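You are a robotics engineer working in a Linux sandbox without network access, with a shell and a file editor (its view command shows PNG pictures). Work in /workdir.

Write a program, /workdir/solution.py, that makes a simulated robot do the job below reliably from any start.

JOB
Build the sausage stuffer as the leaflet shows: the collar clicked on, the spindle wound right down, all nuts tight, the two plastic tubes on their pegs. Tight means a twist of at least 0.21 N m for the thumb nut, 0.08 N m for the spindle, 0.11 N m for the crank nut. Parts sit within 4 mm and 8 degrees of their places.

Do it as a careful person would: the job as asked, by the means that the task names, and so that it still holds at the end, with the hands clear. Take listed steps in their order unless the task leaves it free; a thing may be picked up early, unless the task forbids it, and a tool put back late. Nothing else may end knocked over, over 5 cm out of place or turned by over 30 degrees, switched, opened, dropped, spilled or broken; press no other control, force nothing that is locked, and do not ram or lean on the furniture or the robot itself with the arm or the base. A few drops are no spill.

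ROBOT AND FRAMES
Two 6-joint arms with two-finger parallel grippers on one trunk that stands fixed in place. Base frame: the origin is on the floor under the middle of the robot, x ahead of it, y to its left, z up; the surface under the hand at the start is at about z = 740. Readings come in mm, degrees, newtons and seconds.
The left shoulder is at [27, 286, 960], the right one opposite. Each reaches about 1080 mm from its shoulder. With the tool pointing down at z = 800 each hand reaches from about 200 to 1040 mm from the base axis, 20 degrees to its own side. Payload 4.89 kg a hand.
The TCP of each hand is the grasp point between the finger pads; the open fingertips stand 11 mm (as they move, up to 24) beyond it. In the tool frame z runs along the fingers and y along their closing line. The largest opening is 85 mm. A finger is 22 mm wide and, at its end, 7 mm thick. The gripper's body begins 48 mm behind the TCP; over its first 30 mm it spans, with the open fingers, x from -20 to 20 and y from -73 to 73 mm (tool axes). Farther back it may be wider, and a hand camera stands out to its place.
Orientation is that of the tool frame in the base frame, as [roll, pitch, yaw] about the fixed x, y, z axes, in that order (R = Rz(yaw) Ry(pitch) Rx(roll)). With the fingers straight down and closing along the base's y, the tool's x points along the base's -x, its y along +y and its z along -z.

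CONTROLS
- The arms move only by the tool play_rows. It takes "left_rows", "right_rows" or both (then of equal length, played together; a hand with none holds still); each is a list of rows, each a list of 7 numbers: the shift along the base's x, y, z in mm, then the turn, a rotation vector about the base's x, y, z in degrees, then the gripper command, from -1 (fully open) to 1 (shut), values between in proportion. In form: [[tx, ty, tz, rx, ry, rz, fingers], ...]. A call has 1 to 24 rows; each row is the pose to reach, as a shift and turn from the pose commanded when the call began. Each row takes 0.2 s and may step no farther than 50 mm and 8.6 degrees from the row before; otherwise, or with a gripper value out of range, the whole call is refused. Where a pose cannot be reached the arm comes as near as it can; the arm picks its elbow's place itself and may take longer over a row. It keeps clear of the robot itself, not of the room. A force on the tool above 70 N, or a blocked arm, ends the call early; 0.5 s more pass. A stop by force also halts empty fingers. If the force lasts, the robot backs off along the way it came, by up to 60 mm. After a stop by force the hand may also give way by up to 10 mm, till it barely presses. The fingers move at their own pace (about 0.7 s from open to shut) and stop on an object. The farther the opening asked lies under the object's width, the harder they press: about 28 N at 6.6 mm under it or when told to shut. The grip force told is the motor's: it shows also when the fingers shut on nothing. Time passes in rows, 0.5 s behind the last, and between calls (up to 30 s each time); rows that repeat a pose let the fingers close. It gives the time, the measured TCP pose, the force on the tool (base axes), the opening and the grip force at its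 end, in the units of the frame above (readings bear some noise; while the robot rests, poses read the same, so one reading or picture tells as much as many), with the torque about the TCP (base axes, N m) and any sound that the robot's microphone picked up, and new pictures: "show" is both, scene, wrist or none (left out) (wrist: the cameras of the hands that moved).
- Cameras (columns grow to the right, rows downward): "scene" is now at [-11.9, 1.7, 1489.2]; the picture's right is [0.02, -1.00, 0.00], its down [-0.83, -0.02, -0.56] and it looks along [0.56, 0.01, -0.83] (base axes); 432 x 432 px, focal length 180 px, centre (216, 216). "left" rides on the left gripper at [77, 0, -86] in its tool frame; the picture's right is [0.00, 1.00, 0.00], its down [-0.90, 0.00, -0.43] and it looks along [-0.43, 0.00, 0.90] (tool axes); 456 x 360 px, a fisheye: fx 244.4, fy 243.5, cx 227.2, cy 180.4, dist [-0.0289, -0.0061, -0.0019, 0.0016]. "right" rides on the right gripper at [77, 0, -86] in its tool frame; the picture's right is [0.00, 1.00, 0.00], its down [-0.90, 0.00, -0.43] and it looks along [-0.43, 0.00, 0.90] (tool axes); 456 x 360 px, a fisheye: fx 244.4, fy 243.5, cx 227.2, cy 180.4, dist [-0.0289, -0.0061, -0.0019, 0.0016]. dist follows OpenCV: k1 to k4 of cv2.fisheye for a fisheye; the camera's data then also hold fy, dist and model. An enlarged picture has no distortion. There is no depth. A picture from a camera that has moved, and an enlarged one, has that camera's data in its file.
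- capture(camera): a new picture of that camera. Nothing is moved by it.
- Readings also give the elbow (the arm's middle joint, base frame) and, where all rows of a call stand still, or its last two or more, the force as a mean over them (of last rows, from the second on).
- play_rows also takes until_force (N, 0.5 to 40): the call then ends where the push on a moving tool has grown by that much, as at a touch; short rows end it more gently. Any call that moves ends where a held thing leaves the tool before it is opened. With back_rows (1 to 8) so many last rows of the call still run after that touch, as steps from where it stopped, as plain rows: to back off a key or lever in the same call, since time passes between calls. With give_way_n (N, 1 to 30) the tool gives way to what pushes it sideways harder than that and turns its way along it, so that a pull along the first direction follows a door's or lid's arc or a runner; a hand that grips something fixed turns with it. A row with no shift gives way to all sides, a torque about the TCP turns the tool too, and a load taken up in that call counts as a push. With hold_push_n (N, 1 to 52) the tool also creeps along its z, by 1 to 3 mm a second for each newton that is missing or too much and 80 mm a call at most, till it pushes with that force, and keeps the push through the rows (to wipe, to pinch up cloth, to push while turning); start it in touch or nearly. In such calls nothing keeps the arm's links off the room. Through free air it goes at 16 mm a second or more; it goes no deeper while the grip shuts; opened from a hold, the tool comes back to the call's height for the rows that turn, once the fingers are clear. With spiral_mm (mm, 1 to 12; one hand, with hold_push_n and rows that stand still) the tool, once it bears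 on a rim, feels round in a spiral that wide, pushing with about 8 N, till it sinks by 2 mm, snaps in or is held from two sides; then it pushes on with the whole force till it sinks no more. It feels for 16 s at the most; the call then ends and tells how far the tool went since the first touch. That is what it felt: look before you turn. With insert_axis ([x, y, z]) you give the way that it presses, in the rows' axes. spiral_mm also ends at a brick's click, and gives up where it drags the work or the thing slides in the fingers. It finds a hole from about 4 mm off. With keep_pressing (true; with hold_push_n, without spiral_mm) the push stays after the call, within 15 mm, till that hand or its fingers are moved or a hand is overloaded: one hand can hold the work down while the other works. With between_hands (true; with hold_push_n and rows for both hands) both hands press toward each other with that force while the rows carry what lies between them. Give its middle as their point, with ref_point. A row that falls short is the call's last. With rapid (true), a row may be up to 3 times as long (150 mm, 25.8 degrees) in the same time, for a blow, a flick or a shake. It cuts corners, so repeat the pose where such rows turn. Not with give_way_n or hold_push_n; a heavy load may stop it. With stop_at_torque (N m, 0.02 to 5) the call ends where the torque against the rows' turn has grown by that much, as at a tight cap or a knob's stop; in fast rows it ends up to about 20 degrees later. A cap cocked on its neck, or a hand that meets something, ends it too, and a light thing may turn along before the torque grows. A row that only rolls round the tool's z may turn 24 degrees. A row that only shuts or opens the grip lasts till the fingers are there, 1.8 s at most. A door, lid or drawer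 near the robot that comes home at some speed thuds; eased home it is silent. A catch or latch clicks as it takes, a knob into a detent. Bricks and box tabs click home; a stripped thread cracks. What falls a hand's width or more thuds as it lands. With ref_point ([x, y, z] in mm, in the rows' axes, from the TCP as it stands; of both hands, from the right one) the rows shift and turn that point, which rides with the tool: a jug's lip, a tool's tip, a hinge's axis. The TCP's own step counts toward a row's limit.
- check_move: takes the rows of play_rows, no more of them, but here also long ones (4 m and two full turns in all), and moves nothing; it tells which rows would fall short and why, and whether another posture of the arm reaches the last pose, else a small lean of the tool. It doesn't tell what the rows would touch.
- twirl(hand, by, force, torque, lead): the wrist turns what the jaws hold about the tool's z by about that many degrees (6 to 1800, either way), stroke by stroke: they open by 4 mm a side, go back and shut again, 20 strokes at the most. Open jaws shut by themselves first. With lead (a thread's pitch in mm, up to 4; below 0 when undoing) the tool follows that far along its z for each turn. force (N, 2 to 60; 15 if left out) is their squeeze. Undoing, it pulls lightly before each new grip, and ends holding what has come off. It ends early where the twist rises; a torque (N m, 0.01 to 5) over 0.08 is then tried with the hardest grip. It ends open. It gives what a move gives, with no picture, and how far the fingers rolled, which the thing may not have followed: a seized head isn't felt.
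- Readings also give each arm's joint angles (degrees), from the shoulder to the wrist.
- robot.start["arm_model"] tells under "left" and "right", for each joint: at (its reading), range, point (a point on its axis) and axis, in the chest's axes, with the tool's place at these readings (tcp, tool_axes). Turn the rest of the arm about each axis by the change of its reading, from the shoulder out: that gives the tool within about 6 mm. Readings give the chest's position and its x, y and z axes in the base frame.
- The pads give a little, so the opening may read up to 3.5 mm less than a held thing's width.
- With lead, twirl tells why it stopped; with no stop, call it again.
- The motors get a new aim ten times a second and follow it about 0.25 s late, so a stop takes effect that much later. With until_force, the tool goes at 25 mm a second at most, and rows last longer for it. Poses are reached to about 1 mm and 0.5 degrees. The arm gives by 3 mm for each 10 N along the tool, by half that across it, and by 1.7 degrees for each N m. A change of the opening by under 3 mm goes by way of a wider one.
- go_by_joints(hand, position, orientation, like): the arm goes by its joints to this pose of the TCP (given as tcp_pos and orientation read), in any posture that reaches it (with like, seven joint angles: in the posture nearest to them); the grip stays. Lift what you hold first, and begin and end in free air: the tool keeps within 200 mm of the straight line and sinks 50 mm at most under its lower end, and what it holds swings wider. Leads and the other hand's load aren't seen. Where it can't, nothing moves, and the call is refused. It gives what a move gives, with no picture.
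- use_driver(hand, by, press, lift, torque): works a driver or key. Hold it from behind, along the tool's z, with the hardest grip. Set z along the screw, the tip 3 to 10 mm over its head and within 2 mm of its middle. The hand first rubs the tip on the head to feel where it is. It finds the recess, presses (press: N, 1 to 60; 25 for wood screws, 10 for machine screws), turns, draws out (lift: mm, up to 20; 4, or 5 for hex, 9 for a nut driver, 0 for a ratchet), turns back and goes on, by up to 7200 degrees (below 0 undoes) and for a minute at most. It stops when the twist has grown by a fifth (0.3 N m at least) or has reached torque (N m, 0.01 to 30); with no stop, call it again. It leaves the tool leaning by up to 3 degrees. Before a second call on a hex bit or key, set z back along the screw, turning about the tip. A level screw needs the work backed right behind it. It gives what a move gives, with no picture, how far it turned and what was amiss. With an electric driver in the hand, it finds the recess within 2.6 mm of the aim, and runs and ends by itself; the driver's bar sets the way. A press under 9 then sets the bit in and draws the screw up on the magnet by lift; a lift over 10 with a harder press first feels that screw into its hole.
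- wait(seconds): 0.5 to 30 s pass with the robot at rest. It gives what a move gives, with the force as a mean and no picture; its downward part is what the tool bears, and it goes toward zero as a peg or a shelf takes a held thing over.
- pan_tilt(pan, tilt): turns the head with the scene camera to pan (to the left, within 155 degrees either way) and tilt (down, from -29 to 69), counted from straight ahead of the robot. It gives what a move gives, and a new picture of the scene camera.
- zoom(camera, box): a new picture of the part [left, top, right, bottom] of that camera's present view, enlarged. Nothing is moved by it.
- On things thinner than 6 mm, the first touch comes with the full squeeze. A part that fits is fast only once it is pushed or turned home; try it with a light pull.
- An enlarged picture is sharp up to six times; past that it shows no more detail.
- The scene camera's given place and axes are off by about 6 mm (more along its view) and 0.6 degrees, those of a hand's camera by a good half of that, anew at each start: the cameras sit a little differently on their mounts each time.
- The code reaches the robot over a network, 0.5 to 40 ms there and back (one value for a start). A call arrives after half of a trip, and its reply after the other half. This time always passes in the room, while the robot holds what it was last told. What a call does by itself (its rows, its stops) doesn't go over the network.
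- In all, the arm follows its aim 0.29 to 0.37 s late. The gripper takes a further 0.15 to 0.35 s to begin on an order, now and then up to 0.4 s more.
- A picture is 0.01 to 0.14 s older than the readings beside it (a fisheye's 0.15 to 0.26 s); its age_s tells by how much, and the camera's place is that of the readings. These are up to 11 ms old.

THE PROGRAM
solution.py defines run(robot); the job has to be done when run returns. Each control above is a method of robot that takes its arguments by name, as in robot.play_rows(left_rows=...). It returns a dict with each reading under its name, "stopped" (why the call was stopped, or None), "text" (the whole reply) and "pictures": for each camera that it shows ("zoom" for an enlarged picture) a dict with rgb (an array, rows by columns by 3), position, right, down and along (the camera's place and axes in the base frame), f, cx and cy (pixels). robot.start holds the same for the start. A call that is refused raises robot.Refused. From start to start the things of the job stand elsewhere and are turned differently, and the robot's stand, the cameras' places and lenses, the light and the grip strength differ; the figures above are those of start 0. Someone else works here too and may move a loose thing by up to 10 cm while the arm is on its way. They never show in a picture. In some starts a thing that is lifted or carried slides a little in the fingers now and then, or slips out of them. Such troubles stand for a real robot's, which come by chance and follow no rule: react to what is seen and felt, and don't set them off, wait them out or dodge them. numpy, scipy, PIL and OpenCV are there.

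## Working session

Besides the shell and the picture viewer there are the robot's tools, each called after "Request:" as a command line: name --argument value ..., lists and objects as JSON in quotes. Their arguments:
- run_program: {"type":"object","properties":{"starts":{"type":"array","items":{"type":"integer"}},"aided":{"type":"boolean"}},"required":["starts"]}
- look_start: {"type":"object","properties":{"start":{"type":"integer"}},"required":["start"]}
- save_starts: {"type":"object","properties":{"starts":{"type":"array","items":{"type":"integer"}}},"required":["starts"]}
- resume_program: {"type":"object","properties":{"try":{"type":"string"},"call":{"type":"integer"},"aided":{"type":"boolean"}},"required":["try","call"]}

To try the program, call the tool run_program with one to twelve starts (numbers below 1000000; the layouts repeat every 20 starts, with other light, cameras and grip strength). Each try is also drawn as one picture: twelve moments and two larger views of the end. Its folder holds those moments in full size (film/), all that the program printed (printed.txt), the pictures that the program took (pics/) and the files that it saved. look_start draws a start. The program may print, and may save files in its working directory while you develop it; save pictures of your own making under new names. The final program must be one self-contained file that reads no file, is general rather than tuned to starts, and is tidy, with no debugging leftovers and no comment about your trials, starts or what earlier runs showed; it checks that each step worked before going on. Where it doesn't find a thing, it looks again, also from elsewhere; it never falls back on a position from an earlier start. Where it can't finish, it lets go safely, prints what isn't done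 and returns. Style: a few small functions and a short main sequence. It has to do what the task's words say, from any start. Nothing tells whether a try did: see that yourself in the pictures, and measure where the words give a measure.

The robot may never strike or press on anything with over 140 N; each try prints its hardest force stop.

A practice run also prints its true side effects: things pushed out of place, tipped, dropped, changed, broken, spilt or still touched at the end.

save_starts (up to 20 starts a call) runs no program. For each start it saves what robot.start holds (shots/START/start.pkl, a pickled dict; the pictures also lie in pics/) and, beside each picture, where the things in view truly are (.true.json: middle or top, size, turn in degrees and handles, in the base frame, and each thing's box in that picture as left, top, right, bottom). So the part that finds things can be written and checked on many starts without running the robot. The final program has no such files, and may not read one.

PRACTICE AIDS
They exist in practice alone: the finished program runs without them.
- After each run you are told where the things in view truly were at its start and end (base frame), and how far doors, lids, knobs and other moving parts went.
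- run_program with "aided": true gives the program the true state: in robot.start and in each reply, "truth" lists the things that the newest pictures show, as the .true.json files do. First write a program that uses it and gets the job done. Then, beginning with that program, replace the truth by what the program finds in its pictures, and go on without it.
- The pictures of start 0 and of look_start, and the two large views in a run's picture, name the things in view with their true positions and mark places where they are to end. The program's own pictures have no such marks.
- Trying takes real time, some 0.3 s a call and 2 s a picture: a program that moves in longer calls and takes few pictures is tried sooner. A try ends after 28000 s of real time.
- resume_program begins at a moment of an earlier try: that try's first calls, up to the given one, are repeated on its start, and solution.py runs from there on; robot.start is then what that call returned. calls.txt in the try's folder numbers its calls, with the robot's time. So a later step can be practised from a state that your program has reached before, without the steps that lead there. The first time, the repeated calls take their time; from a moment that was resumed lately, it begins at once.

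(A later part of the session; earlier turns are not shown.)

```bash
cd /workdir && cat src/g_bench.py src/h_choosing.py
```

```text
# ---------------------------------------------------------------- what stands where

TABLE = 740.0
FLAT = np.array([3, 3, 0, 0, 0, 10])
ON_TABLE = np.array([30, 30, 0.01, 0.01, 0.01, 30])
CLUTTER = Model(block("white", 700, 1300, 0, 0, 135, 140, spacing=12))
BODY = Model(BARREL.solids[0])
SEEN, CLEAR = 0.3, 0.47


def overturned(rest):
    return rest[2, 2] < -0.6


def best_place(model, attitudes, middle, reach, levels, clues, grain, slack):
    candidates = scan(model, attitudes, middle[:2] - reach, middle[:2] + reach, levels, clues, grain)
    return max((climb(model, pose, clues, slack) for pose in candidates), key=lambda found: found[0])


def whiteness(views):
    return np.percentile(np.vstack([view.rgb[::4, ::4].reshape(-1, 3) for view in views]), 80, axis=0)


class Bench:
    """The hands and all that is known of the table."""

    def __init__(self, robot):
        self.robot, self.table = robot, TABLE
        self.hands = {1: Hand(robot, "left"), -1: Hand(robot, "right")}
        self.base, self.leaflet = Thing("base", BASE), Thing("leaflet", LEAFLET)
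        self.boards = {1: Thing("left board", LEFT_BOARD), -1: Thing("right board", RIGHT_BOARD)}
        self.unsure = [(CLUTTER, shift(600, 0, TABLE))]     # shapes to keep clear of, where things may be
        self.parts = leaflet_parts(self.base)

    def shapes(self, *without):
        things = [self.base, self.leaflet, *self.boards.values(), *self.parts]
        return [(thing.model, thing.pose) for thing in things if thing.pose is not None and thing not in without]

    def part(self, model):
        return next(part for part in self.parts if part.model is model)

    def terrain(self, *without):
        return Terrain(self.shapes(*without) + self.unsure, self.table)

    def fence(self, pose, ahead, right):
        """Keeps the arms off the walls that stand so far ahead and to the right of a thing."""
        for hand in self.hands.values():
            hand.arm.walls = pose[:2, 3] * (1, -1) + (ahead, right)

    def park(self, hand):
        goal = shift(400, 520 * hand.side, self.table + 350) @ DOWN
        if norm(step_to(hand.pose, goal)) > 10:
            hand.travel(goal, self.terrain())

    def use(self, side):
        self.park(self.hands[-side])
        return self.hands[side]

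    def side_of(self, point, usual):
        """The side of the hand that works at a point: near the base, the usual one."""
        return 1 if point[1] - self.base.pose[1, 3] + 110 * usual > 0 else -1

    def holder(self):
        return next((hand for hand in self.hands.values() if hand.load), None)

    def look(self, hand, point, radius, distance, bearing, tilt):
        """A view of the point from about this distance, bearing and tilt; None if the arm cannot get there."""
        terrain, natural = self.terrain(), heading(point - hand.arm.shoulder)
        offset = (bearing - natural + 180) % 360 - 180
        for share, farther, lean in itertools.product((1, 0.75, 0.5, 0.25, 0), (0, 50, -50, 100), (0, 10, -10, 20)):
            pose = hand.vantage(point, distance + farther, natural + share * offset, tilt + lean)
            if terrain.room(hand.skin(pose), 20) > 12 and hand.arm.inverse(pose) is not None:
                if route := hand.route(pose, terrain):
                    hand.follow(route)
                    return hand.view(point, radius)
        return None

    def looks(self, hand, point, radius, stands):
        return [view for stand in stands if (view := self.look(hand, point, radius, *stand))]

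    def look_around(self, hand, point, radius, tilt, asides=(-45, 45)):
        """Views of what lies within the radius of the point, from as many of several sides as are within reach."""
        natural = heading(point - hand.arm.shoulder)
        return self.looks(hand, point, radius, [(185 + radius, natural + aside, tilt) for aside in
                                                sorted(asides, reverse=bool(hand.joints[6] < 0))])

    def clues(self, hand, views, *without):
        grounds = [(thing.model, thing.pose) for thing in (self.base, *self.boards.values()) if thing.pose is not None]
        shapes = self.shapes(self.base, *self.boards.values(), *without) + [(Model(*BASE.solids[1:]), self.base.pose)]
        return [Clues(view, hand.white, grounds, shapes) for view in views]

    def overlook(self):
        """Finds the base and the leaflet with the head camera."""
        def zoom(point, half):
            middle = View(self.robot.capture(camera="scene")["pictures"]["scene"]).project(point)
            return View(self.robot.zoom(camera="scene", box=[*(middle - half), *(middle + half)])["pictures"]["zoom"])

        middle = np.array([600, -50, self.table])
        wide = zoom(middle, 125)
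        clues = [Clues(wide, whiteness([wide]))]
        _, pose = best_place(BASE, spun(UPRIGHT, range(0, 360, 10)), middle, (280, 400), [self.table], clues, 8, FLAT)
        close = [Clues(zoom(apply(pose, BASE.middle), 50), whiteness([wide]))]
        _, self.base.pose = max((climb(BASE, pose @ turn("z", a), close, FLAT) for a in (0, 90, 180, 270)),
                                key=lambda found: found[0])
        self.fence(self.base.pose, 540, 685)
        clues[0].explain(self.shapes())
        behind = self.base.pose[:3, 3] + (300, 0, 0)
        _, self.leaflet.pose = best_place(LEAFLET, spun(UPRIGHT, range(-12, 13, 3)), behind, (150, 250), [self.table],
                                          clues, 6, FLAT)

    def calibrate(self, hand):
        """Measures the hand camera's error, the base and the leaflet in views from all round."""
        middle, rough = self.base.pose[:3, 3] + 40 * UP, self.base.pose
        stands = np.array([(400, 50, 25), (300, 0, 40), (380, -30, 10), (330, -70, 38), (400, -130, 20)])
        views = self.looks(hand, middle, 135, stands * (1, hand.side, 1))
        hand.white = whiteness(views)
        clues = [Clues(view, hand.white) for view in views[::2]]
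        _, pose = best_place(BASE, [shift(*-rough[:3, 3]) @ rough @ turn("z", a) for a in (0, 180)], middle, 30,
                             [self.table], clues, 3, FLAT)
        self.base.pose, hand.error = calibrate(BASE, pose, views)
        self.table = self.base.pose[2, 3]
        self.leaflet.pose, _ = fit(LEAFLET, shift(*(self.base.pose - rough)[:3, 3]) @ self.leaflet.pose, views,
                                   self.shapes(self.leaflet), ON_TABLE, (15, 8, 5, 3))

    def survey(self, hand):
        """Finds the board on this hand's side and the parts on and round it."""
        board, middle = self.boards[hand.side], self.base.pose[:3, 3] + (-10, 285 * hand.side, 10)
        views = self.looks(hand, middle, 310, [(520, bearing * hand.side, 28) for bearing in (-45, 30, 105)])
        _, pose = best_place(board.model, spun(UPRIGHT, range(-12, 13, 3)), middle, 120, [self.table],
                             [Clues(view, hand.white, (), self.shapes()) for view in views], 5, FLAT)
        board.pose, _ = fit(board.model, pose, views, self.shapes(), ON_TABLE, (5, 3, 1.5, 0.8))
        clues = self.clues(hand, views)
        for part in sorted(self.parts, key=lambda part: SEARCH_ORDER.index(part.model)):
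            if part.side == hand.side:
                if not self.at_home(part, views):
                    rests = [rest for rest in part.rests if not overturned(rest)]
                    self.find(part, rests, views, clues, board.pose[:3, 3] + (40, 0, 0), (280, 330))
                for clue in clues:
                    clue.explain([(part.model, part.pose)])

    def at_home(self, part, views):
        """Whether the part has a holder on its board and is seen in it."""
        if part.home is None:
            return False
        part.pose, support = fit(part.model, self.boards[part.side].pose @ part.home, views, self.shapes(part),
                                 FREE / 100, (2, 1.2, 0.8))
        return support > 0.25

    def find(self, part, rests, views, clues, middle, reach):
        """Looks for a part anywhere within reach of the middle, in one of the rests."""
        model, score = BODY if part.model is BARREL else part.model, -np.inf
        for rest in rests:
            if score < 1.9:
                same = abs(rest[2, 2]) > 0.999 and (model is BODY or part.turns is ROUND)
                span = 180 if abs(rest[2, 2]) > 0.999 and 180 in part.turns else 360
                attitudes = spun(rest, [0] if same else np.arange(0, span, min(15, 550 / model.radius)))
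                found = best_place(model, attitudes, middle, reach, self.table + np.array([0, 8, 16]), clues,
                                   3 if same else 5, np.array([3, 3, 3, 10, 10, 10]))
                score, pose = found if found[0] > score else (score, pose)
        part.pose, _ = fit(model, pose, views, self.shapes(part), reaches=(2, 1.2, 0.8))
        if model is BODY:
            part.pose = best_guise(part, part.pose, views, self.shapes(part))

    def search(self, part, last_seen):
        """Finds one likely place for a lost part after another: near where it was, then all over the table."""
        regions = [(last_seen, 130), (self.boards[part.side].pose, 300), (self.base.pose, 200),
                   (self.boards[-part.side].pose, 300)]
        tried = []
        for pose, reach in regions:
            part.pose, middle = None, np.r_[pose[:2, 3], self.table + 10]
            hand = self.use(self.side_of(middle, part.side))
            if views := self.look_around(hand, middle, reach + 20, 28, (-70, 0, 70)):
                clues = self.clues(hand, views)
                for clue in clues:
                    clue.explain(tried)
                self.find(part, part.rests, views, clues, middle, reach)
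                tried.append((part.model, part.pose))
                yield [part.pose]

    def measure(self, hand, part, views, guesses, needed):
        """Fits the part to close views, starting from some guesses at its pose. Tells whether it is there."""
        others, clues = self.shapes(part), self.clues(hand, views, part)
        fits = [fit(part.model, pose, views, others) for pose in guesses]
        if max(support for _, support in fits) < 0.5:
            fits.append(fit(part.model, climb(part.model, guesses[0], clues)[1], views, others))
        pose, _ = max(fits, key=lambda found: found[1])
        if part.detail:
            pose = best_guise(part, pose, views, others)
        fits = [fit(part.model, pose @ shift(z=z), views, others, reaches=(1.5, 0.8, 0.4)) for z in (0, -3, 3)]
        pose, support = max(fits, key=lambda found: found[1])
        among_others = norm((pose - self.base.pose)[:2, 3]) < 110
        if (support > needed and coloured(part.model, pose, views, others, hand.white)
                and (among_others or rate(part.model, pose[None], clues)[0] > 0.2)):
            part.pose = pose
            return True
        return False

    def follow_base(self, hand):
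        """Finds the base anew, with all that has been built on it."""
        before, built = self.base.pose, [part for part in self.parts if part.placed]
        views = self.look_around(hand, before[:3, 3], 260, 28, (-70, 0, 70))
        clues = [Clues(view, hand.white) for view in views]
        _, pose = best_place(BASE, spun(shift(*-before[:3, 3]) @ before, range(-60, 61, 6)), before[:3, 3], 130,
                             [self.table], clues, 5, FLAT)
        shapes = [(part.model, pose @ inv(before) @ part.pose) for part in built]
        self.base.pose, _ = fit(BASE, pose, views, shapes, ON_TABLE)
        for part in built:
            part.pose = self.base.pose @ inv(before) @ part.pose


# ---------------------------------------------------------------- choosing grips and places

MARGINS = (1, 2, 3, 5, 8, 12)
SPINS = spun(UPRIGHT)


@dataclasses.dataclass(eq=False)
class Place:
    """A pose for a part, the way out of it, and the heights at which the part enters it and is let go."""
    pose: np.ndarray
    out: np.ndarray
    entry: float
    drop: float
    cost: float = 0.0
    final: bool = True
    drawback: callable = float      # works out a further cost

    def above(self, height):
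        return shift(*height * self.out) @ self.pose

    def height(self, pose):
        return (pose - self.pose)[:3, 3] @ self.out

    def misfit(self, pose):
        """How far a pose lies beside the way in (mm) and is tilted (degrees)."""
        return norm(np.cross((pose - self.pose)[:3, 3], self.out)), angle(pose[:3, 2], self.pose[:3, 2])


def seats(bench, part):
    """The part's place on the thing that guides it, in all the turns that leave it the same."""
    host, front = part.host, heading(bench.base.pose[:, 0])
    period = {BASE: 360, BARREL: 360, SPINDLE: 90}.get(host.model, 1)
    front += (heading(host.pose[:, 0]) - front + period / 2) % period - period / 2
    axis = apply(host.pose, (0, 0, host.model.middle[2]))
    seat = shift(*axis[:2], bench.table) @ turn("z", front) @ part.seat
    return [Place(seat @ turn("z", a), seat[:3, 2], part.entry, part.drop) for a in part.turns]


def free_spots(bench, part):
    """A few spots on the boards with room for the part, and how awkward each is."""
    points = np.vstack([apply(pose, model.skin) for model, pose in bench.shapes(part)])
    standing = KDTree(points[points[:, 2] > bench.table + 10, :2])
    radius, found = min(part.model.radius, 45), []
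    grid = list(itertools.product(*(np.arange(radius - half, half - radius, 8) for half in (150, 130)), [8]))
    spots = np.vstack([apply(board.pose, grid) for board in bench.boards.values()])
    room = standing.query(spots[:, :2])[0] - 0.5 * radius
    costs = 3 * np.log(60 / room.clip(1, 60)) + (np.abs(spots[:, 0] - 560) - 100).clip(0) / 15
    costs += 3 * (part.side * (spots[:, 1] - bench.base.pose[1, 3]) < 0) + np.abs(spots[:, 1]) / 500
    for k in np.argsort(costs):
        if room[k] > 3 and len(found) < 4 and all(norm(spots[k] - spot) > 70 for spot, _ in found):
            found.append((spots[k], costs[k]))
    return found


def drawback(bench, terrain, part, pose):
    """Whether there is room for the part to lie so, and how hard it then is to pick it up from its top end."""
    if terrain.room(apply(pose, part.model.skin[::3]), 5) < -1:
        return np.inf
    if pose[2, 2] > 0.2:
        return 0
    hand, middle = bench.hands[bench.side_of(pose[:3, 3], part.side)], apply(pose, part.model.middle) + 10 * UP
    tools = [shift(*middle) @ turn("z", heading(pose[:, 2])) @ turn("y", 40) @ turn("z", flip) @ DOWN @ shift(z=-24)
             for flip in BOTH]
    return min(12, *(crowding(terrain, tool, 40, 25) + strain(hand, terrain, tool, 60 * UP) for tool in tools))


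def sidings(bench, part):
    """Places where the part can be put down for a while, to be out of the way or to be gripped anew."""
    places, spots, terrain = [], free_spots(bench, part), bench.terrain(part)
    flips = spun(UPRIGHT, BOTH if part.turns is BOTH else [0])
    for rest in (rest for rest in [*part.rests, *part.topples] if not overturned(rest)):
        lying, cost = resting(part.model, rest), 10 + angle(rest[2, :3], part.rests[0][2, :3]) / 10
        for (spot, awkward), spin, flip in itertools.product(spots, SPINS, flips):
            pose = shift(*spot) @ spin @ lying @ flip
            places.append(Place(pose, UP, 5, 5, cost + awkward, False,
                                functools.cache(functools.partial(drawback, bench, terrain, part, pose))))
    return places


def with_slack(part, places):
    """The places, and those that allow it also with the part let go higher up, in case it has slid in the fingers."""
    slacks = {True: (0, 3, 6) if part.drop and not part.pitch else (0,), False: (0, 5, 15)}
    return [dataclasses.replace(place, entry=max(place.entry, place.drop + slack), drop=place.drop + slack,
                                cost=place.cost + slack * (1 if place.final else 3))
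            for place in places for slack in slacks[place.final]]


@functools.cache
def swept(wide, narrow):
    """Points on the gripper at a wide opening and on its fingertips at a narrow one, and the room that each needs."""
    tips = gripper(narrow).skin
    skin = np.vstack([tips[tips[:, 2] > fingertip(narrow) - 1], gripper(wide).skin[::2], HOUSING.skin])
    return skin, np.outer(np.clip(-skin[:, 2] / 10, 0, 8), UP)


def leaning(tool):
    tilt = math.degrees(math.acos(max(min(-tool[2, 2], 1), -1)))
    return (tilt / 40) ** 2 + 10 * tool[2, 1] ** 2 if tilt < 95 else np.inf


def grounding(terrain, tool, width):
    """A quick, rough test of whether the gripper would meet anything."""
    skin, needed = swept(round(width), round(width))
    return 0 if terrain.room(apply(tool, skin[::13]) - needed[::13], 2) > -1 else np.inf


def crowding(terrain, tool, wide, narrow):
    """How close the gripper comes to anything beside it, at this pose and on the straight way to it: 0 at best."""
    skin, needed = swept(round(wide), round(narrow))
    points = apply(tool, skin) - needed
    if tool[2, 2] > -0.99:
        points = np.vstack([points, *(points[::3] - back * tool[:3, 2] for back in (8, 20, 40))])
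    cramped = bisect.bisect(MARGINS, False, key=lambda margin: terrain.room(points, margin) < 0.4)
    return 3 * np.log(MARGINS[-1] / MARGINS[cramped - 1]) if cramped else np.inf


def strain(hand, terrain, tool, way):
    """How little the arm likes a pose, and to back away from it by the way: 0 at best."""
    postures = [hand.arm.inverse(end) for end in (tool, shift(*way) @ tool)]
    if any(joints is None for joints in postures) or terrain.room(hand.arm.skin(postures[0]), 12) < 5:
        return np.inf
    return (postures[0][6] / 90) ** 2


def destinations(hand, terrain, grip, in_hand, places):
    """The places, best first, for a part that is held so."""
    to_tool = inv(in_hand)
    return best_first([(place.above(place.drop) @ to_tool, place) for place in places if grip.firm or not place.final],
                      lambda tool, place: place.cost + leaning(tool),
                      lambda tool, place: grounding(terrain, tool, grip.parting),
                      lambda tool, place: place.drawback(),
                      lambda tool, place: crowding(terrain, tool, grip.parting, grip.width),
                      lambda tool, place: strain(hand, terrain, tool, (place.entry - place.drop + 20) * place.out))


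def approaches(hand, terrain, part, places):
    """The ways, best first, in which the hand can grip the part and bring it to one of the places."""
    least = [min((place.cost for place in places if firm or not place.final), default=np.inf) for firm in (0, 1)]

    @functools.cache
    def onward(grip):
        return next(destinations(hand, terrain, grip, inv(grip.pose), places), (None, np.inf))[1] - least[grip.firm]

    twins = [part.pose @ turn("z", a) for a in part.turns]
    return best_first([(twin @ grip.pose, grip) for twin in twins for grip in part.grips],
                      lambda tool, grip: grip.cost + leaning(tool) + least[grip.firm],
                      lambda tool, grip: grounding(terrain, tool, grip.opening),
                      lambda tool, grip: onward(grip),
                      lambda tool, grip: crowding(terrain, tool, grip.opening, grip.width),
                      lambda tool, grip: strain(hand, terrain, tool, 60 * UP))


def squared(part):
    """The pose of a round part, turned about its axis so that its x points as far up as it can."""
    if part.turns is not ROUND:
        return part.pose
    return part.pose @ turn("z", heading(part.pose[2, :2] + 0.02 * part.pose[0, :2]))


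def loose_near(bench, part, poses, reach):
    """The other loose parts within reach of this one at some poses, the nearest first."""
    tree = KDTree(np.vstack([apply(pose, part.model.skin[::10]) for pose in poses]))
    gaps = {other: tree.query(apply(other.pose, other.model.skin[::10]))[0].min()
            for other in bench.parts if other is not part and not other.placed and other.pose is not None}
    return sorted((other for other in gaps if gaps[other] < reach), key=gaps.get)


def in_the_way(bench, part):
    seat = seats(bench, part)[0]
    return loose_near(bench, part, [seat.pose, seat.above(seat.entry + 18)], 12)


def neighbours(bench, part):
    return loose_near(bench, part, [part.pose], 70)
```

```bash
cd /workdir && cat src/e_robot.py src/f_things.py
```

```text
# ---------------------------------------------------------------- room to move

def fingertip(opening):
    """How far the fingertips stand beyond the TCP."""
    return np.sqrt(57 ** 2 - (opening / 2 - 5) ** 2) - 32.5


ACROSS = turn("xyz", 90, 0, 90)
WRIST = (block("black", 40, 84, 0, 0, -100, -48, spacing=4), rod("black", (38, -150), (38, -100), spacing=5),
         block("black", 24, 28, -43, 0, -122, -83, spacing=4))
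HOUSING = Model(block("black", 60, 28, 65, 0, -112, -80, spacing=4))


@functools.cache
def gripper(opening):
    inner, tip = opening / 2, fingertip(opening)
    pad = [(inner, tip), (inner + 7, tip), (inner + 7, tip - 38), (inner, tip - 38)]
    back = [(inner + 6, tip - 6), (inner + 13.5, tip - 9), (inner + 13.5, tip - 38), (inner + 6, tip - 38)]
    links = [(inner, tip - 38), (inner + 18, tip - 36), (inner + 30, tip - 45), (max(inner + 30, 62), -64),
             (68, -92), (12, -92), (12, -48)]
    return Model(*WRIST, *(Solid("black", np.multiply(outline, (side, 1)), span=(-half, half), at=ACROSS, spacing=fine)
                           for outline, half, fine in ((pad, 11, 2), (back, 7.5, 3), (links, 19.5, 4))
                           for side in SIDES))


class Terrain:
    """The height of the things on the table, in cells of 1 mm."""
    CORNER, SIZE = np.array([100, -900]), (1100, 1700)

    def __init__(self, shapes, table):
        self.heights, self.grown = np.zeros(self.SIZE, np.uint16), {}
        self.table = table
        for model, pose in shapes:
            points = apply(pose, model.skin)
            np.maximum.at(self.heights, self.cells(points), (10 * (points[:, 2] - table)).clip(0).astype(np.uint16))

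    def cells(self, points):
        return tuple(np.rint(points[:, :2] - self.CORNER).astype(int).clip(0, np.subtract(self.SIZE, 1)).T)

    def room(self, points, margin):
        """How far the points could sink, with everything grown sideways by the margin."""
        if margin not in self.grown:
            kernel = cv2.getStructuringElement(cv2.MORPH_ELLIPSE if 2 < margin < 10 else cv2.MORPH_RECT,
                                               (2 * margin + 1,) * 2)
            self.grown[margin] = cv2.dilate(self.heights, kernel)
        return (points[:, 2] - self.table - self.grown[margin][self.cells(points)] / 10).min()


class Arm:
    """The joints of one arm."""
    SPARE = (10, 10, -1, 3, 10, 10, 6)
    BALL = 60 * unit(np.array([way for way in itertools.product((-1, 0, 1), repeat=3) if any(way)], float))

    def __init__(self, start, name):
        chain, chest = start["arm_model"][name], pose_of(start["chest position"], np.transpose(start["chest axes"]))
        self.rest, self.limits = np.array(chain["at"]), np.array(chain["range"])
        self.points, self.axes = apply(chest, chain["point"]), np.array(chain["axis"]) @ chest[:3, :3].T
        self.tool = chest @ pose_of(chain["tcp"], np.transpose(chain["tool_axes"]))
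        self.shoulder, self.walls = self.points[0], np.full(2, np.inf)

    def forward(self, joints):
        """The tool's pose, and a point and the axis of each joint."""
        carried, points, axes = np.eye(4), [], []
        for point, axis, change in zip(self.points, self.axes, joints - self.rest):
            points.append(apply(carried, point))
            axes.append(carried[:3, :3] @ axis)
            turned = cv2.Rodrigues(axis * np.radians(change))[0]
            carried = carried @ pose_of(point - turned @ point, turned)
        return carried @ self.tool, np.array(points), np.array(axes)

    def inverse(self, pose):
        """The joint angles for a pose, or None if it is not comfortably within reach."""
        joints = self.rest.copy()
        for _ in range(25):
            tool, points, axes = self.forward(joints)
            error = step_to(tool, pose)
            if norm(error) < 0.2:
                joints[6] = (joints[6] + 180) % 360 - 180
                spare = np.minimum(joints - self.limits[:, 0], self.limits[:, 1] - joints)
                at_ease = (spare >= self.SPARE).all() and 25 < joints[5] < 155
                return joints if at_ease and self.leeway(joints) > 12 else None
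            jacobian = np.hstack([np.radians(np.cross(axes, tool[:3, 3] - points)), axes]).T
            step = np.linalg.lstsq(jacobian, error, rcond=None)[0]
            joints += step * min(1, 25 / np.abs(step[:6]).max())
        return None

    def skin(self, joints):
        """Points round the forearm and the wrist."""
        tool, points, _ = self.forward(joints)
        points = np.vstack([points[3:6], apply(tool, (0, 0, -230))])
        middles = np.vstack([np.linspace(a, b, int(norm(b - a) / 40) + 2) for a, b in zip(points, points[1:])])
        return (middles[:, None] + self.BALL).reshape(-1, 3)

    def leeway(self, joints):
        """How far the arm is from the walls ahead and on the right."""
        return (self.walls - self.skin(joints)[:, :2] * (1, -1)).min()


# ---------------------------------------------------------------- a hand

TOUCH = 4.0


class Trouble(Exception):
    """Something did not go as planned."""


def between(start, end, pace=45.0, swing=8.0):
    """Poses that lead straight from one pose to another, in steps of at most `pace` mm and `swing` degrees."""
    step = step_to(start, end)
    count = int(max(norm(step[:3]) / pace, norm(step[3:]) / swing)) + 1
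    return [nudged(start, step * k / count) for k in range(1, count + 1)]


class Hand:
    """One arm with its gripper and its camera."""
    SIGHT = turn("y", -10)

    def __init__(self, robot, name):
        self.robot, self.name, self.side = robot, name, 1 if name == "left" else -1
        self.arm, self.lens = Arm(robot.start, name), robot.start["pictures"][name]
        self.read(robot.start)
        self.mount, self.error = inv(self.pose) @ camera_pose(self.lens), np.zeros(7)
        self.asked, self.white = self.opening, None
        self.load = self.grip = self.held = None
        self.snapped = False

    def read(self, reply):
        position, orientation, self.opening, self.force, self.joints = (
            np.array(reply[f"{self.name}_{key}"])[()]
            for key in ("tcp_pos", "orientation", "opening", "wrist_force", "joint angles"))
        self.pose = shift(*position) @ turn("xyz", *orientation)
        self.stopped, self.force = reply["stopped"], reply.get(f"{self.name}_mean force", self.force)
        if "heard" in reply["text"] and "snap" in reply["text"]:
            self.snapped = True

    def rows(self, origin, poses):
        command = float(np.clip(1 - self.asked / 42.5, -1, 1))
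        steps = np.array([step_to(origin, pose) for pose in poses])
        for before, step in zip(steps, steps[1:]):
            step[3:] = min(step[3:], step[3:] - 360 * unit(step[3:]), key=lambda turned: norm(turned - before[3:]))
        return {f"{self.name}_rows": [[*step.tolist(), command] for step in steps]}

    def reaches(self, poses):
        """Whether the robot itself agrees that the arm can go through the poses."""
        some = poses[::-(len(poses) // 24 + 1)][::-1]
        try:
            return "fall short" not in self.robot.check_move(**self.rows(self.pose, some))["text"]
        except self.robot.Refused:
            return False

    def play(self, poses, **options):
        """Goes through the poses, and tells whether it got to the last."""
        origin = self.pose
        for first in range(0, len(poses), 24):
            batch = poses[first:first + 24]
            self.read(self.robot.play_rows(**self.rows(origin, batch), **options))
            if self.load and abs(self.opening - self.held) > min(5, 0.6 * self.held):
                self.load.last_seen, self.load = self.pose @ self.load.in_hand, None
                raise Trouble("it has slipped out of the fingers")
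            if self.stopped:
                return False
            if "hold_push_n" not in options and norm(step_to(self.pose, batch[-1])) > 8:
                raise Trouble(f"the {self.name} hand fell short of its aim")
            origin = batch[-1]
        return True

    def move(self, goal, pace=45.0, **options):
        return self.play(between(self.pose, goal, pace), **options)

    def slide(self, way, pace, **options):
        return self.move(shift(*way) @ self.pose, pace, **options)

    def press(self, way, force, rows=6, **options):
        self.play([self.pose] * rows, hold_push_n=force, insert_axis=unit(way).tolist(), **options)

    def roll(self, joint, **options):
        """Turns the tool about its own axis until the last joint reads so."""
        change = joint - self.joints[6]
        steps = np.linspace(0, change, int(abs(change) / 20) + 2)[1:]
        return self.play([self.pose @ turn("z", a) for a in steps], **options)

    def twirl(self, **options):
        """Turns what the fingers hold, stroke by stroke. Returns how far, and whether it has become tight."""
        reply = self.robot.twirl(hand=self.name, **options)
        self.read(reply)
        self.asked = self.opening
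        return float(reply["fingers rolled"]), "rose to the torque" in (self.stopped or "")

    def settle(self, goal, point=np.zeros(3), axis=None):
        """Corrects the pose until a point of the tool lies on the line through its goal along the axis."""
        axis = goal[:3, 2] if axis is None else axis
        for attempt in range(6):
            miss = apply(goal, point) - apply(self.pose, point)
            askew = norm(step_to(self.pose, goal)[3:]) > 0.45 + 0.1 * attempt
            if not askew and norm(np.cross(miss, axis)) < 0.4 + 0.05 * attempt and abs(miss @ axis) < 2:
                return
            if not self.move(goal if askew else shift(*miss) @ self.pose, 5, until_force=TOUCH):
                return

    def follow(self, poses):
        if not self.play(poses):
            raise Trouble(f"the {self.name} hand was stopped: {self.stopped}")

    def fingers(self, opening):
        self.asked = opening
        self.play([self.pose] * 2)

    def skin(self, pose):
        """Points on the gripper and on what it holds."""
        skins = [gripper(round(self.opening)).skin, HOUSING.skin]
        if self.load:
            skins.append(apply(self.load.in_hand, self.load.model.skin))
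        return apply(pose, np.vstack(skins)[::5])

    def route(self, goal, terrain, *then):
        """Poses that lead up, across and down to the goal, clear of the terrain; None if there are none.

        The arm must also be able to go on through the poses `then`.
        """
        for height in min(self.pose[2, 3], goal[2, 3]) + np.arange(0, 400, 20):
            ends = [shift(z=max(height - pose[2, 3], 0)) @ pose for pose in (self.pose, goal)]
            if min(terrain.room(self.skin(pose), 20) for pose in ends) < 12:
                continue
            first, last = (self.arm.inverse(pose) for pose in ends)
            if last is None:
                return None
            first = self.joints if first is None else first
            postures = np.linspace(first, last, int(np.abs(last - first).max() / 1.5) + 2)
            across = [self.arm.forward(joints)[0] for joints in postures]
            if all(terrain.room(np.vstack([self.skin(pose), self.arm.skin(joints)]), 20) > 11
                   and self.arm.leeway(joints) >= min(0, self.arm.leeway(first))
                   for pose, joints in zip(across[::2], postures[::2])):
                route = [*between(self.pose, ends[0]), *thinned(across), *between(ends[1], goal)]
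                return [*route, goal, goal] if self.reaches([*route, *then]) else None
        return None

    def travel(self, goal, terrain):
        route = self.route(goal, terrain)
        if route is None:
            raise Trouble(f"the {self.name} hand finds no way")
        self.follow(route)

    def vantage(self, point, distance, bearing, tilt):
        """The pose from which the camera sees the point past the fingers, looking along the bearing."""
        axes = turn("z", bearing) @ turn("y", -tilt) @ DOWN @ inv(self.SIGHT)
        return shift(*point) @ axes @ shift(*(-self.mount[:3, 3] - distance * self.SIGHT[:3, 2]))

    def view(self, point, radius):
        """An enlarged picture of what lies within the radius of the point."""
        lens, local = self.lens, apply(inv(self.pose @ self.mount), point)
        off_axis = np.radians(angle(local, UP))
        bent = off_axis * np.polyval([*lens["dist"][::-1], 1], off_axis ** 2)
        size = np.array(lens["rgb"].shape[1::-1])
        half = np.clip(lens["f"] * np.arctan(radius / norm(local)), size[0] / 12, size[1] / 2)
        middle = np.clip([lens["cx"], lens["cy"]] + lens["f"] * bent * unit(local[:2]), half, size - half)
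        picture = self.robot.zoom(camera=self.name, box=[*(middle - half), *(middle + half)])["pictures"]["zoom"]
        screens = [(gripper(round(self.opening)), self.pose)]
        if self.load:
            screens.append((self.load.model, self.pose @ self.load.in_hand))
        return View({**picture, "position": apply(self.pose, self.mount[:3, 3])}, self.error, screens)


def thinned(poses):
    """As few of the poses as keep each step within what a row may take."""
    kept = poses[:1]
    for pose, following in zip(poses[1:], poses[2:]):
        if len(between(kept[-1], following)) > 1:
            kept.append(pose)
    return kept + poses[-1:]


# ---------------------------------------------------------------- the parts, their grips and their places

ROUND = range(0, 360, 15)
UPRIGHT = np.eye(4)
BOTH = (0, 180)


@dataclasses.dataclass(eq=False)
class Grip:
    """The tool's pose on a part, the opening that it comes with and the part's width there."""
    pose: np.ndarray
    opening: float
    width: float
    cost: float
    firm: bool      # whether it will do for putting the part in
    grope: float    # how much farther a shallow grip goes, unless the fingertips meet the ground

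    @property
    def holding(self):
        return max(self.width - 9, 0)

    @property
    def parting(self):
        return min(self.width + 7, 85)


def grips(width, point, depths, leans=(0,), spins=(0,), flips=(0,), cost=0.0, firm=True, about=UPRIGHT, aside=0.0):
    """Grips whose fingertips reach so deep beyond a point of the part, leaned about the line on which they close."""
    axes = [about @ turn("z", spin) @ shift(*point) @ turn("y", lean) @ turn("z", flip) @ DOWN
            for lean in leans for spin in spins for flip in flips]
    return [Grip(pose @ shift(aside, 0, depth - fingertip(width)), min(width + gap, 85), width,
                 cost + more + 1.5 * rank, firm, np.clip(5 - depth, 0, 4))
            for rank, depth in enumerate(depths) for pose in axes for gap, more in ((14, 0), (7, 1.5))]


def leaned(width, point, most=105, cost=6.0, firm=False, **options):
    """Second-best grips, down to one with a corner of the pads, for a part that has fallen or is hard to get at."""
    holds = ((0, 5), (7, 4), (-7, 4), (9, 2), (-9, 2), (10.5, -0.5), (-10.5, -0.5))
    return [grip for aside, depth in holds for grip in
            grips(width, point, [depth], range(-most, most + 1, 15), cost=cost + 5 - depth, firm=firm, aside=aside,
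                  **options)]


def tipped(*degrees, axis="y"):
    return [turn(axis, degree) for degree in degrees]


def spun(rest, angles=ROUND):
    return [turn("z", a) @ rest for a in angles]


def either_way_up(height):
    return [UPRIGHT, shift(z=2 * height) @ DOWN]


@dataclasses.dataclass(eq=False)
class Thing:
    name: str
    model: Model
    pose: np.ndarray = None


@dataclasses.dataclass(eq=False)
class Part(Thing):
    side: int = 1                   # the board on which to look first, and the hand that puts it in
    home: np.ndarray = None         # its holder on that board
    rests: list = (UPRIGHT,)        # the ways in which it may lie, the best first
    topples: list = ()              # ways in which it can be let go to fall upright
    turns: tuple = ROUND            # turns about its z that leave it the same
    guises: list = ()               # changes of its pose that only a detail tells apart
    detail: Model = None
    grips: list = ()
    host: Thing = None              # the thing that guides it
    seat: np.ndarray = None         # its place, from the host's axis and the table; it goes in along its -z
    entry: float = 0.0              # how far from its place it first meets the others
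    drop: float = 0.0               # how far above its place the fingers let it go, or its thread begins
    pitch: float = 0.0
    torque: float = 0.0
    sag: float = 0.0                # how much more it may tilt until its nut presses it flat
    in_hand: np.ndarray = None
    last_seen: np.ndarray = None
    tries: int = 0                  # how often it has been offered to its place since it was gripped
    doubted: bool = False           # whether the fingers have just failed to find it where it was seen
    fast: bool = False              # whether it has clicked or become tight
    placed: bool = False


def leaflet_parts(base):
    """The parts in the order of the leaflet."""
    def plastic_tube(name, model, width, side):
        return Part(name, model, side=-1, rests=tipped(0, -98), host=base, seat=shift(-68, 73 * side, DECK),
                    entry=15.5, grips=grips(width, (0, 0, 84.7), [26]) + leaned(width, (0, 0, 54), firm=True))

    barrel = Part("barrel", BARREL, rests=tipped(0, 90), turns=(0,), host=base, seat=shift(z=DECK), entry=16.5,
                  guises=spun(UPRIGHT, range(0, 360, 4)), detail=Model(BARREL.solids[1]),
                  grips=grips(3.5, (0, 44, 84.7), [28], spins=ROUND, flips=BOTH))
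    piston = Part("piston", PISTON, home=shift(112.7, 74.4, 8), rests=tipped(0, -111), host=barrel,
                  seat=shift(z=20), entry=81, grips=grips(15.7, (0, 0, 91.6), [26]) + leaned(15.7, (0, 0, 58)))
    bridge = Part("bridge", BRIDGE, side=-1, rests=tipped(0, 90, 180), turns=BOTH, host=base, seat=shift(z=141.2),
                  topples=tipped(40, -40) + tipped(60, -60, axis="x"), entry=30,
                  guises=either_way_up(5.85), detail=Model(BRIDGE.solids[1]),
                  grips=[grip for y in range(-60, 61, 20) for grip in
                         grips(29.8, (y, 0, 11.7), (9.5, 7, 5), spins=[90], cost=abs(y) / 15)]
                  + grips(26.8, (0, 0, 18.8), [6], spins=range(0, 180, 30), cost=6)
                  + leaned(29.8, (65, 0, 5.85), 180, spins=(90, 270), cost=9)
                  + grips(11.7, (0, 0, 0), [4], flips=BOTH, cost=9, firm=False, about=shift(0, 30, 5.85) @ ACROSS))
    spindle = Part("spindle", SPINDLE, side=-1, rests=tipped(0, -83), host=bridge, seat=shift(z=113.6),
                   entry=46.6, drop=46.6, pitch=12, torque=0.2, guises=spun(UPRIGHT, range(0, 90, 2)), detail=SQUARE,
                   grips=grips(29.3, (0, 0, 75), [12]) + leaned(29.3, (0, 0, 68), 135))
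    return [
        barrel,
        Part("steel tube", STEEL_TUBE, home=shift(-47.5, -106, 26) @ SPOUTWARD, rests=tipped(-95, 0),
             host=barrel, seat=shift(-49.5, 0, 34.4) @ SPOUTWARD, entry=22,
             grips=grips(20, (0, 0, 50), [6.5], [90], flips=BOTH) + leaned(20, (0, 0, 55), 120, flips=BOTH)),
        Part("fork", FORK, home=shift(21, -85.7, 8), rests=tipped(90, 0), turns=BOTH, host=base,
             seat=shift(-57.65, 0, DECK), entry=20,
             grips=grips(58.8, (0, 0, 57.6), [12]) + leaned(58.8, (0, 0, 44), 120, firm=True)),
        piston,
        Part("seal", SEAL, host=barrel, seat=shift(z=27.4), entry=73.5, drop=72,
             grips=grips(8.5, (0, 37.4, 7.8), [5], flips=BOTH) + leaned(8.5, (0, 37.4, 4), 30, flips=BOTH)),
        Part("seal plate", PLATE, rests=tipped(0, 180), topples=tipped(45, 60, 70), host=piston, seat=shift(z=37),
             entry=74.5, drop=18.5, guises=either_way_up(1.35), detail=Model(rod("steel", (13.85, 2.7), (13.85, 17.8))),
             grips=grips(27.7, (0, 0, 17.8), [9]) + leaned(27.7, (0, 0, 14), 30)
             + leaned(77.2, (0, 0, 1.35), 180, cost=9)),
        Part("collar", COLLAR, rests=tipped(0, -90), topples=tipped(30), host=piston, seat=shift(z=55), entry=56.5,
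             drop=5, grips=grips(26.6, (0, 0, 13.6), (8, 6)) + leaned(26.6, (0, 0, 6.8))),
        *(Part("spacer", SPACER, side=-1, home=shift(125.3, 76.7 + 27.5 * side, 8), rests=tipped(-90, 0),
               host=base, seat=shift(0, ROD_Y * side, DECK), entry=155.3,
               grips=grips(15.8, (0, 0, 124.7), [28]) + leaned(15.8, (0, 0, 85), firm=True)
               + leaned(15.8, (0, 0, 62), cost=8, firm=True)) for side in SIDES),
        bridge,
        *(Part("washer", WASHER, side=-1, home=shift(-19.5, 76.7 + 27.5 * side, 16), host=base,
               seat=shift(0, ROD_Y * side, 153), entry=18.5, drop=3.5, sag=6,
               grips=grips(21, (0, 0, 2.9), [4.9]) + grips(21, (0, 0, 2.9), [1.4], cost=5)
               + leaned(21, (0, 0, 1.5), 30, cost=8)) for side in SIDES),
        *(Part("thumb nut", THUMB_NUT, side=-1, rests=tipped(0, -35, -90, 180), host=base,
               seat=shift(0, ROD_Y * side, 155.9), entry=15.5, drop=7, pitch=1, torque=0.32,
               guises=either_way_up(9.65), detail=Model(rod("brass", (7.6, 0), (7.6, 4.7), spacing=1)),
               grips=grips(29.4, (0, 0, 14.6), (9, 7)) + leaned(29.4, (0, 0, 9.6), 180)) for side in SIDES),
        spindle,
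        Part("crank", CRANK, side=-1, rests=tipped(0, 90, -90, axis="x") + tipped(-154), turns=(0,), host=spindle,
             topples=tipped(-40) + tipped(30, -30, axis="x"), seat=shift(z=188.6) @ turn("z", -90), entry=11.6, sag=6,
             grips=grips(26.6, (0, 0, 11.5), (9, 7), flips=BOTH) + grips(24, (25, 0, 11.5), (9, 7), flips=BOTH, cost=2)
             + leaned(24, (25, 0, 6), 180, flips=BOTH)
             + grips(17.8, (0, 0, 34), [12], spins=range(0, 360, 30), cost=6, firm=False, about=shift(60.2))
             + leaned(17.8, (0, 0, 34), spins=(90, 270), cost=9, about=shift(60.2))),
        Part("crank nut", CRANK_NUT, side=-1, rests=tipped(0, -90, 180), topples=tipped(30), host=spindle,
             seat=shift(z=200.1), entry=11.2, drop=7, pitch=1, torque=0.17,
             guises=either_way_up(7.9), detail=Model(rod("black", (3.9, 0), (3.9, 10), spacing=1)),
             grips=grips(25.9, (0, 0, 15.8), (12, 9)) + leaned(25.9, (0, 0, 8), 180)),
        plastic_tube("white tube", WHITE_TUBE, 14.8, 1),
        plastic_tube("black tube", BLACK_TUBE, 10.1, -1)]


SEARCH_ORDER = (PISTON, STEEL_TUBE, FORK, SPACER, WASHER, BARREL, SEAL, PLATE, COLLAR, BRIDGE, CRANK, BLACK_TUBE,
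                THUMB_NUT, CRANK_NUT, WHITE_TUBE, SPINDLE)
```

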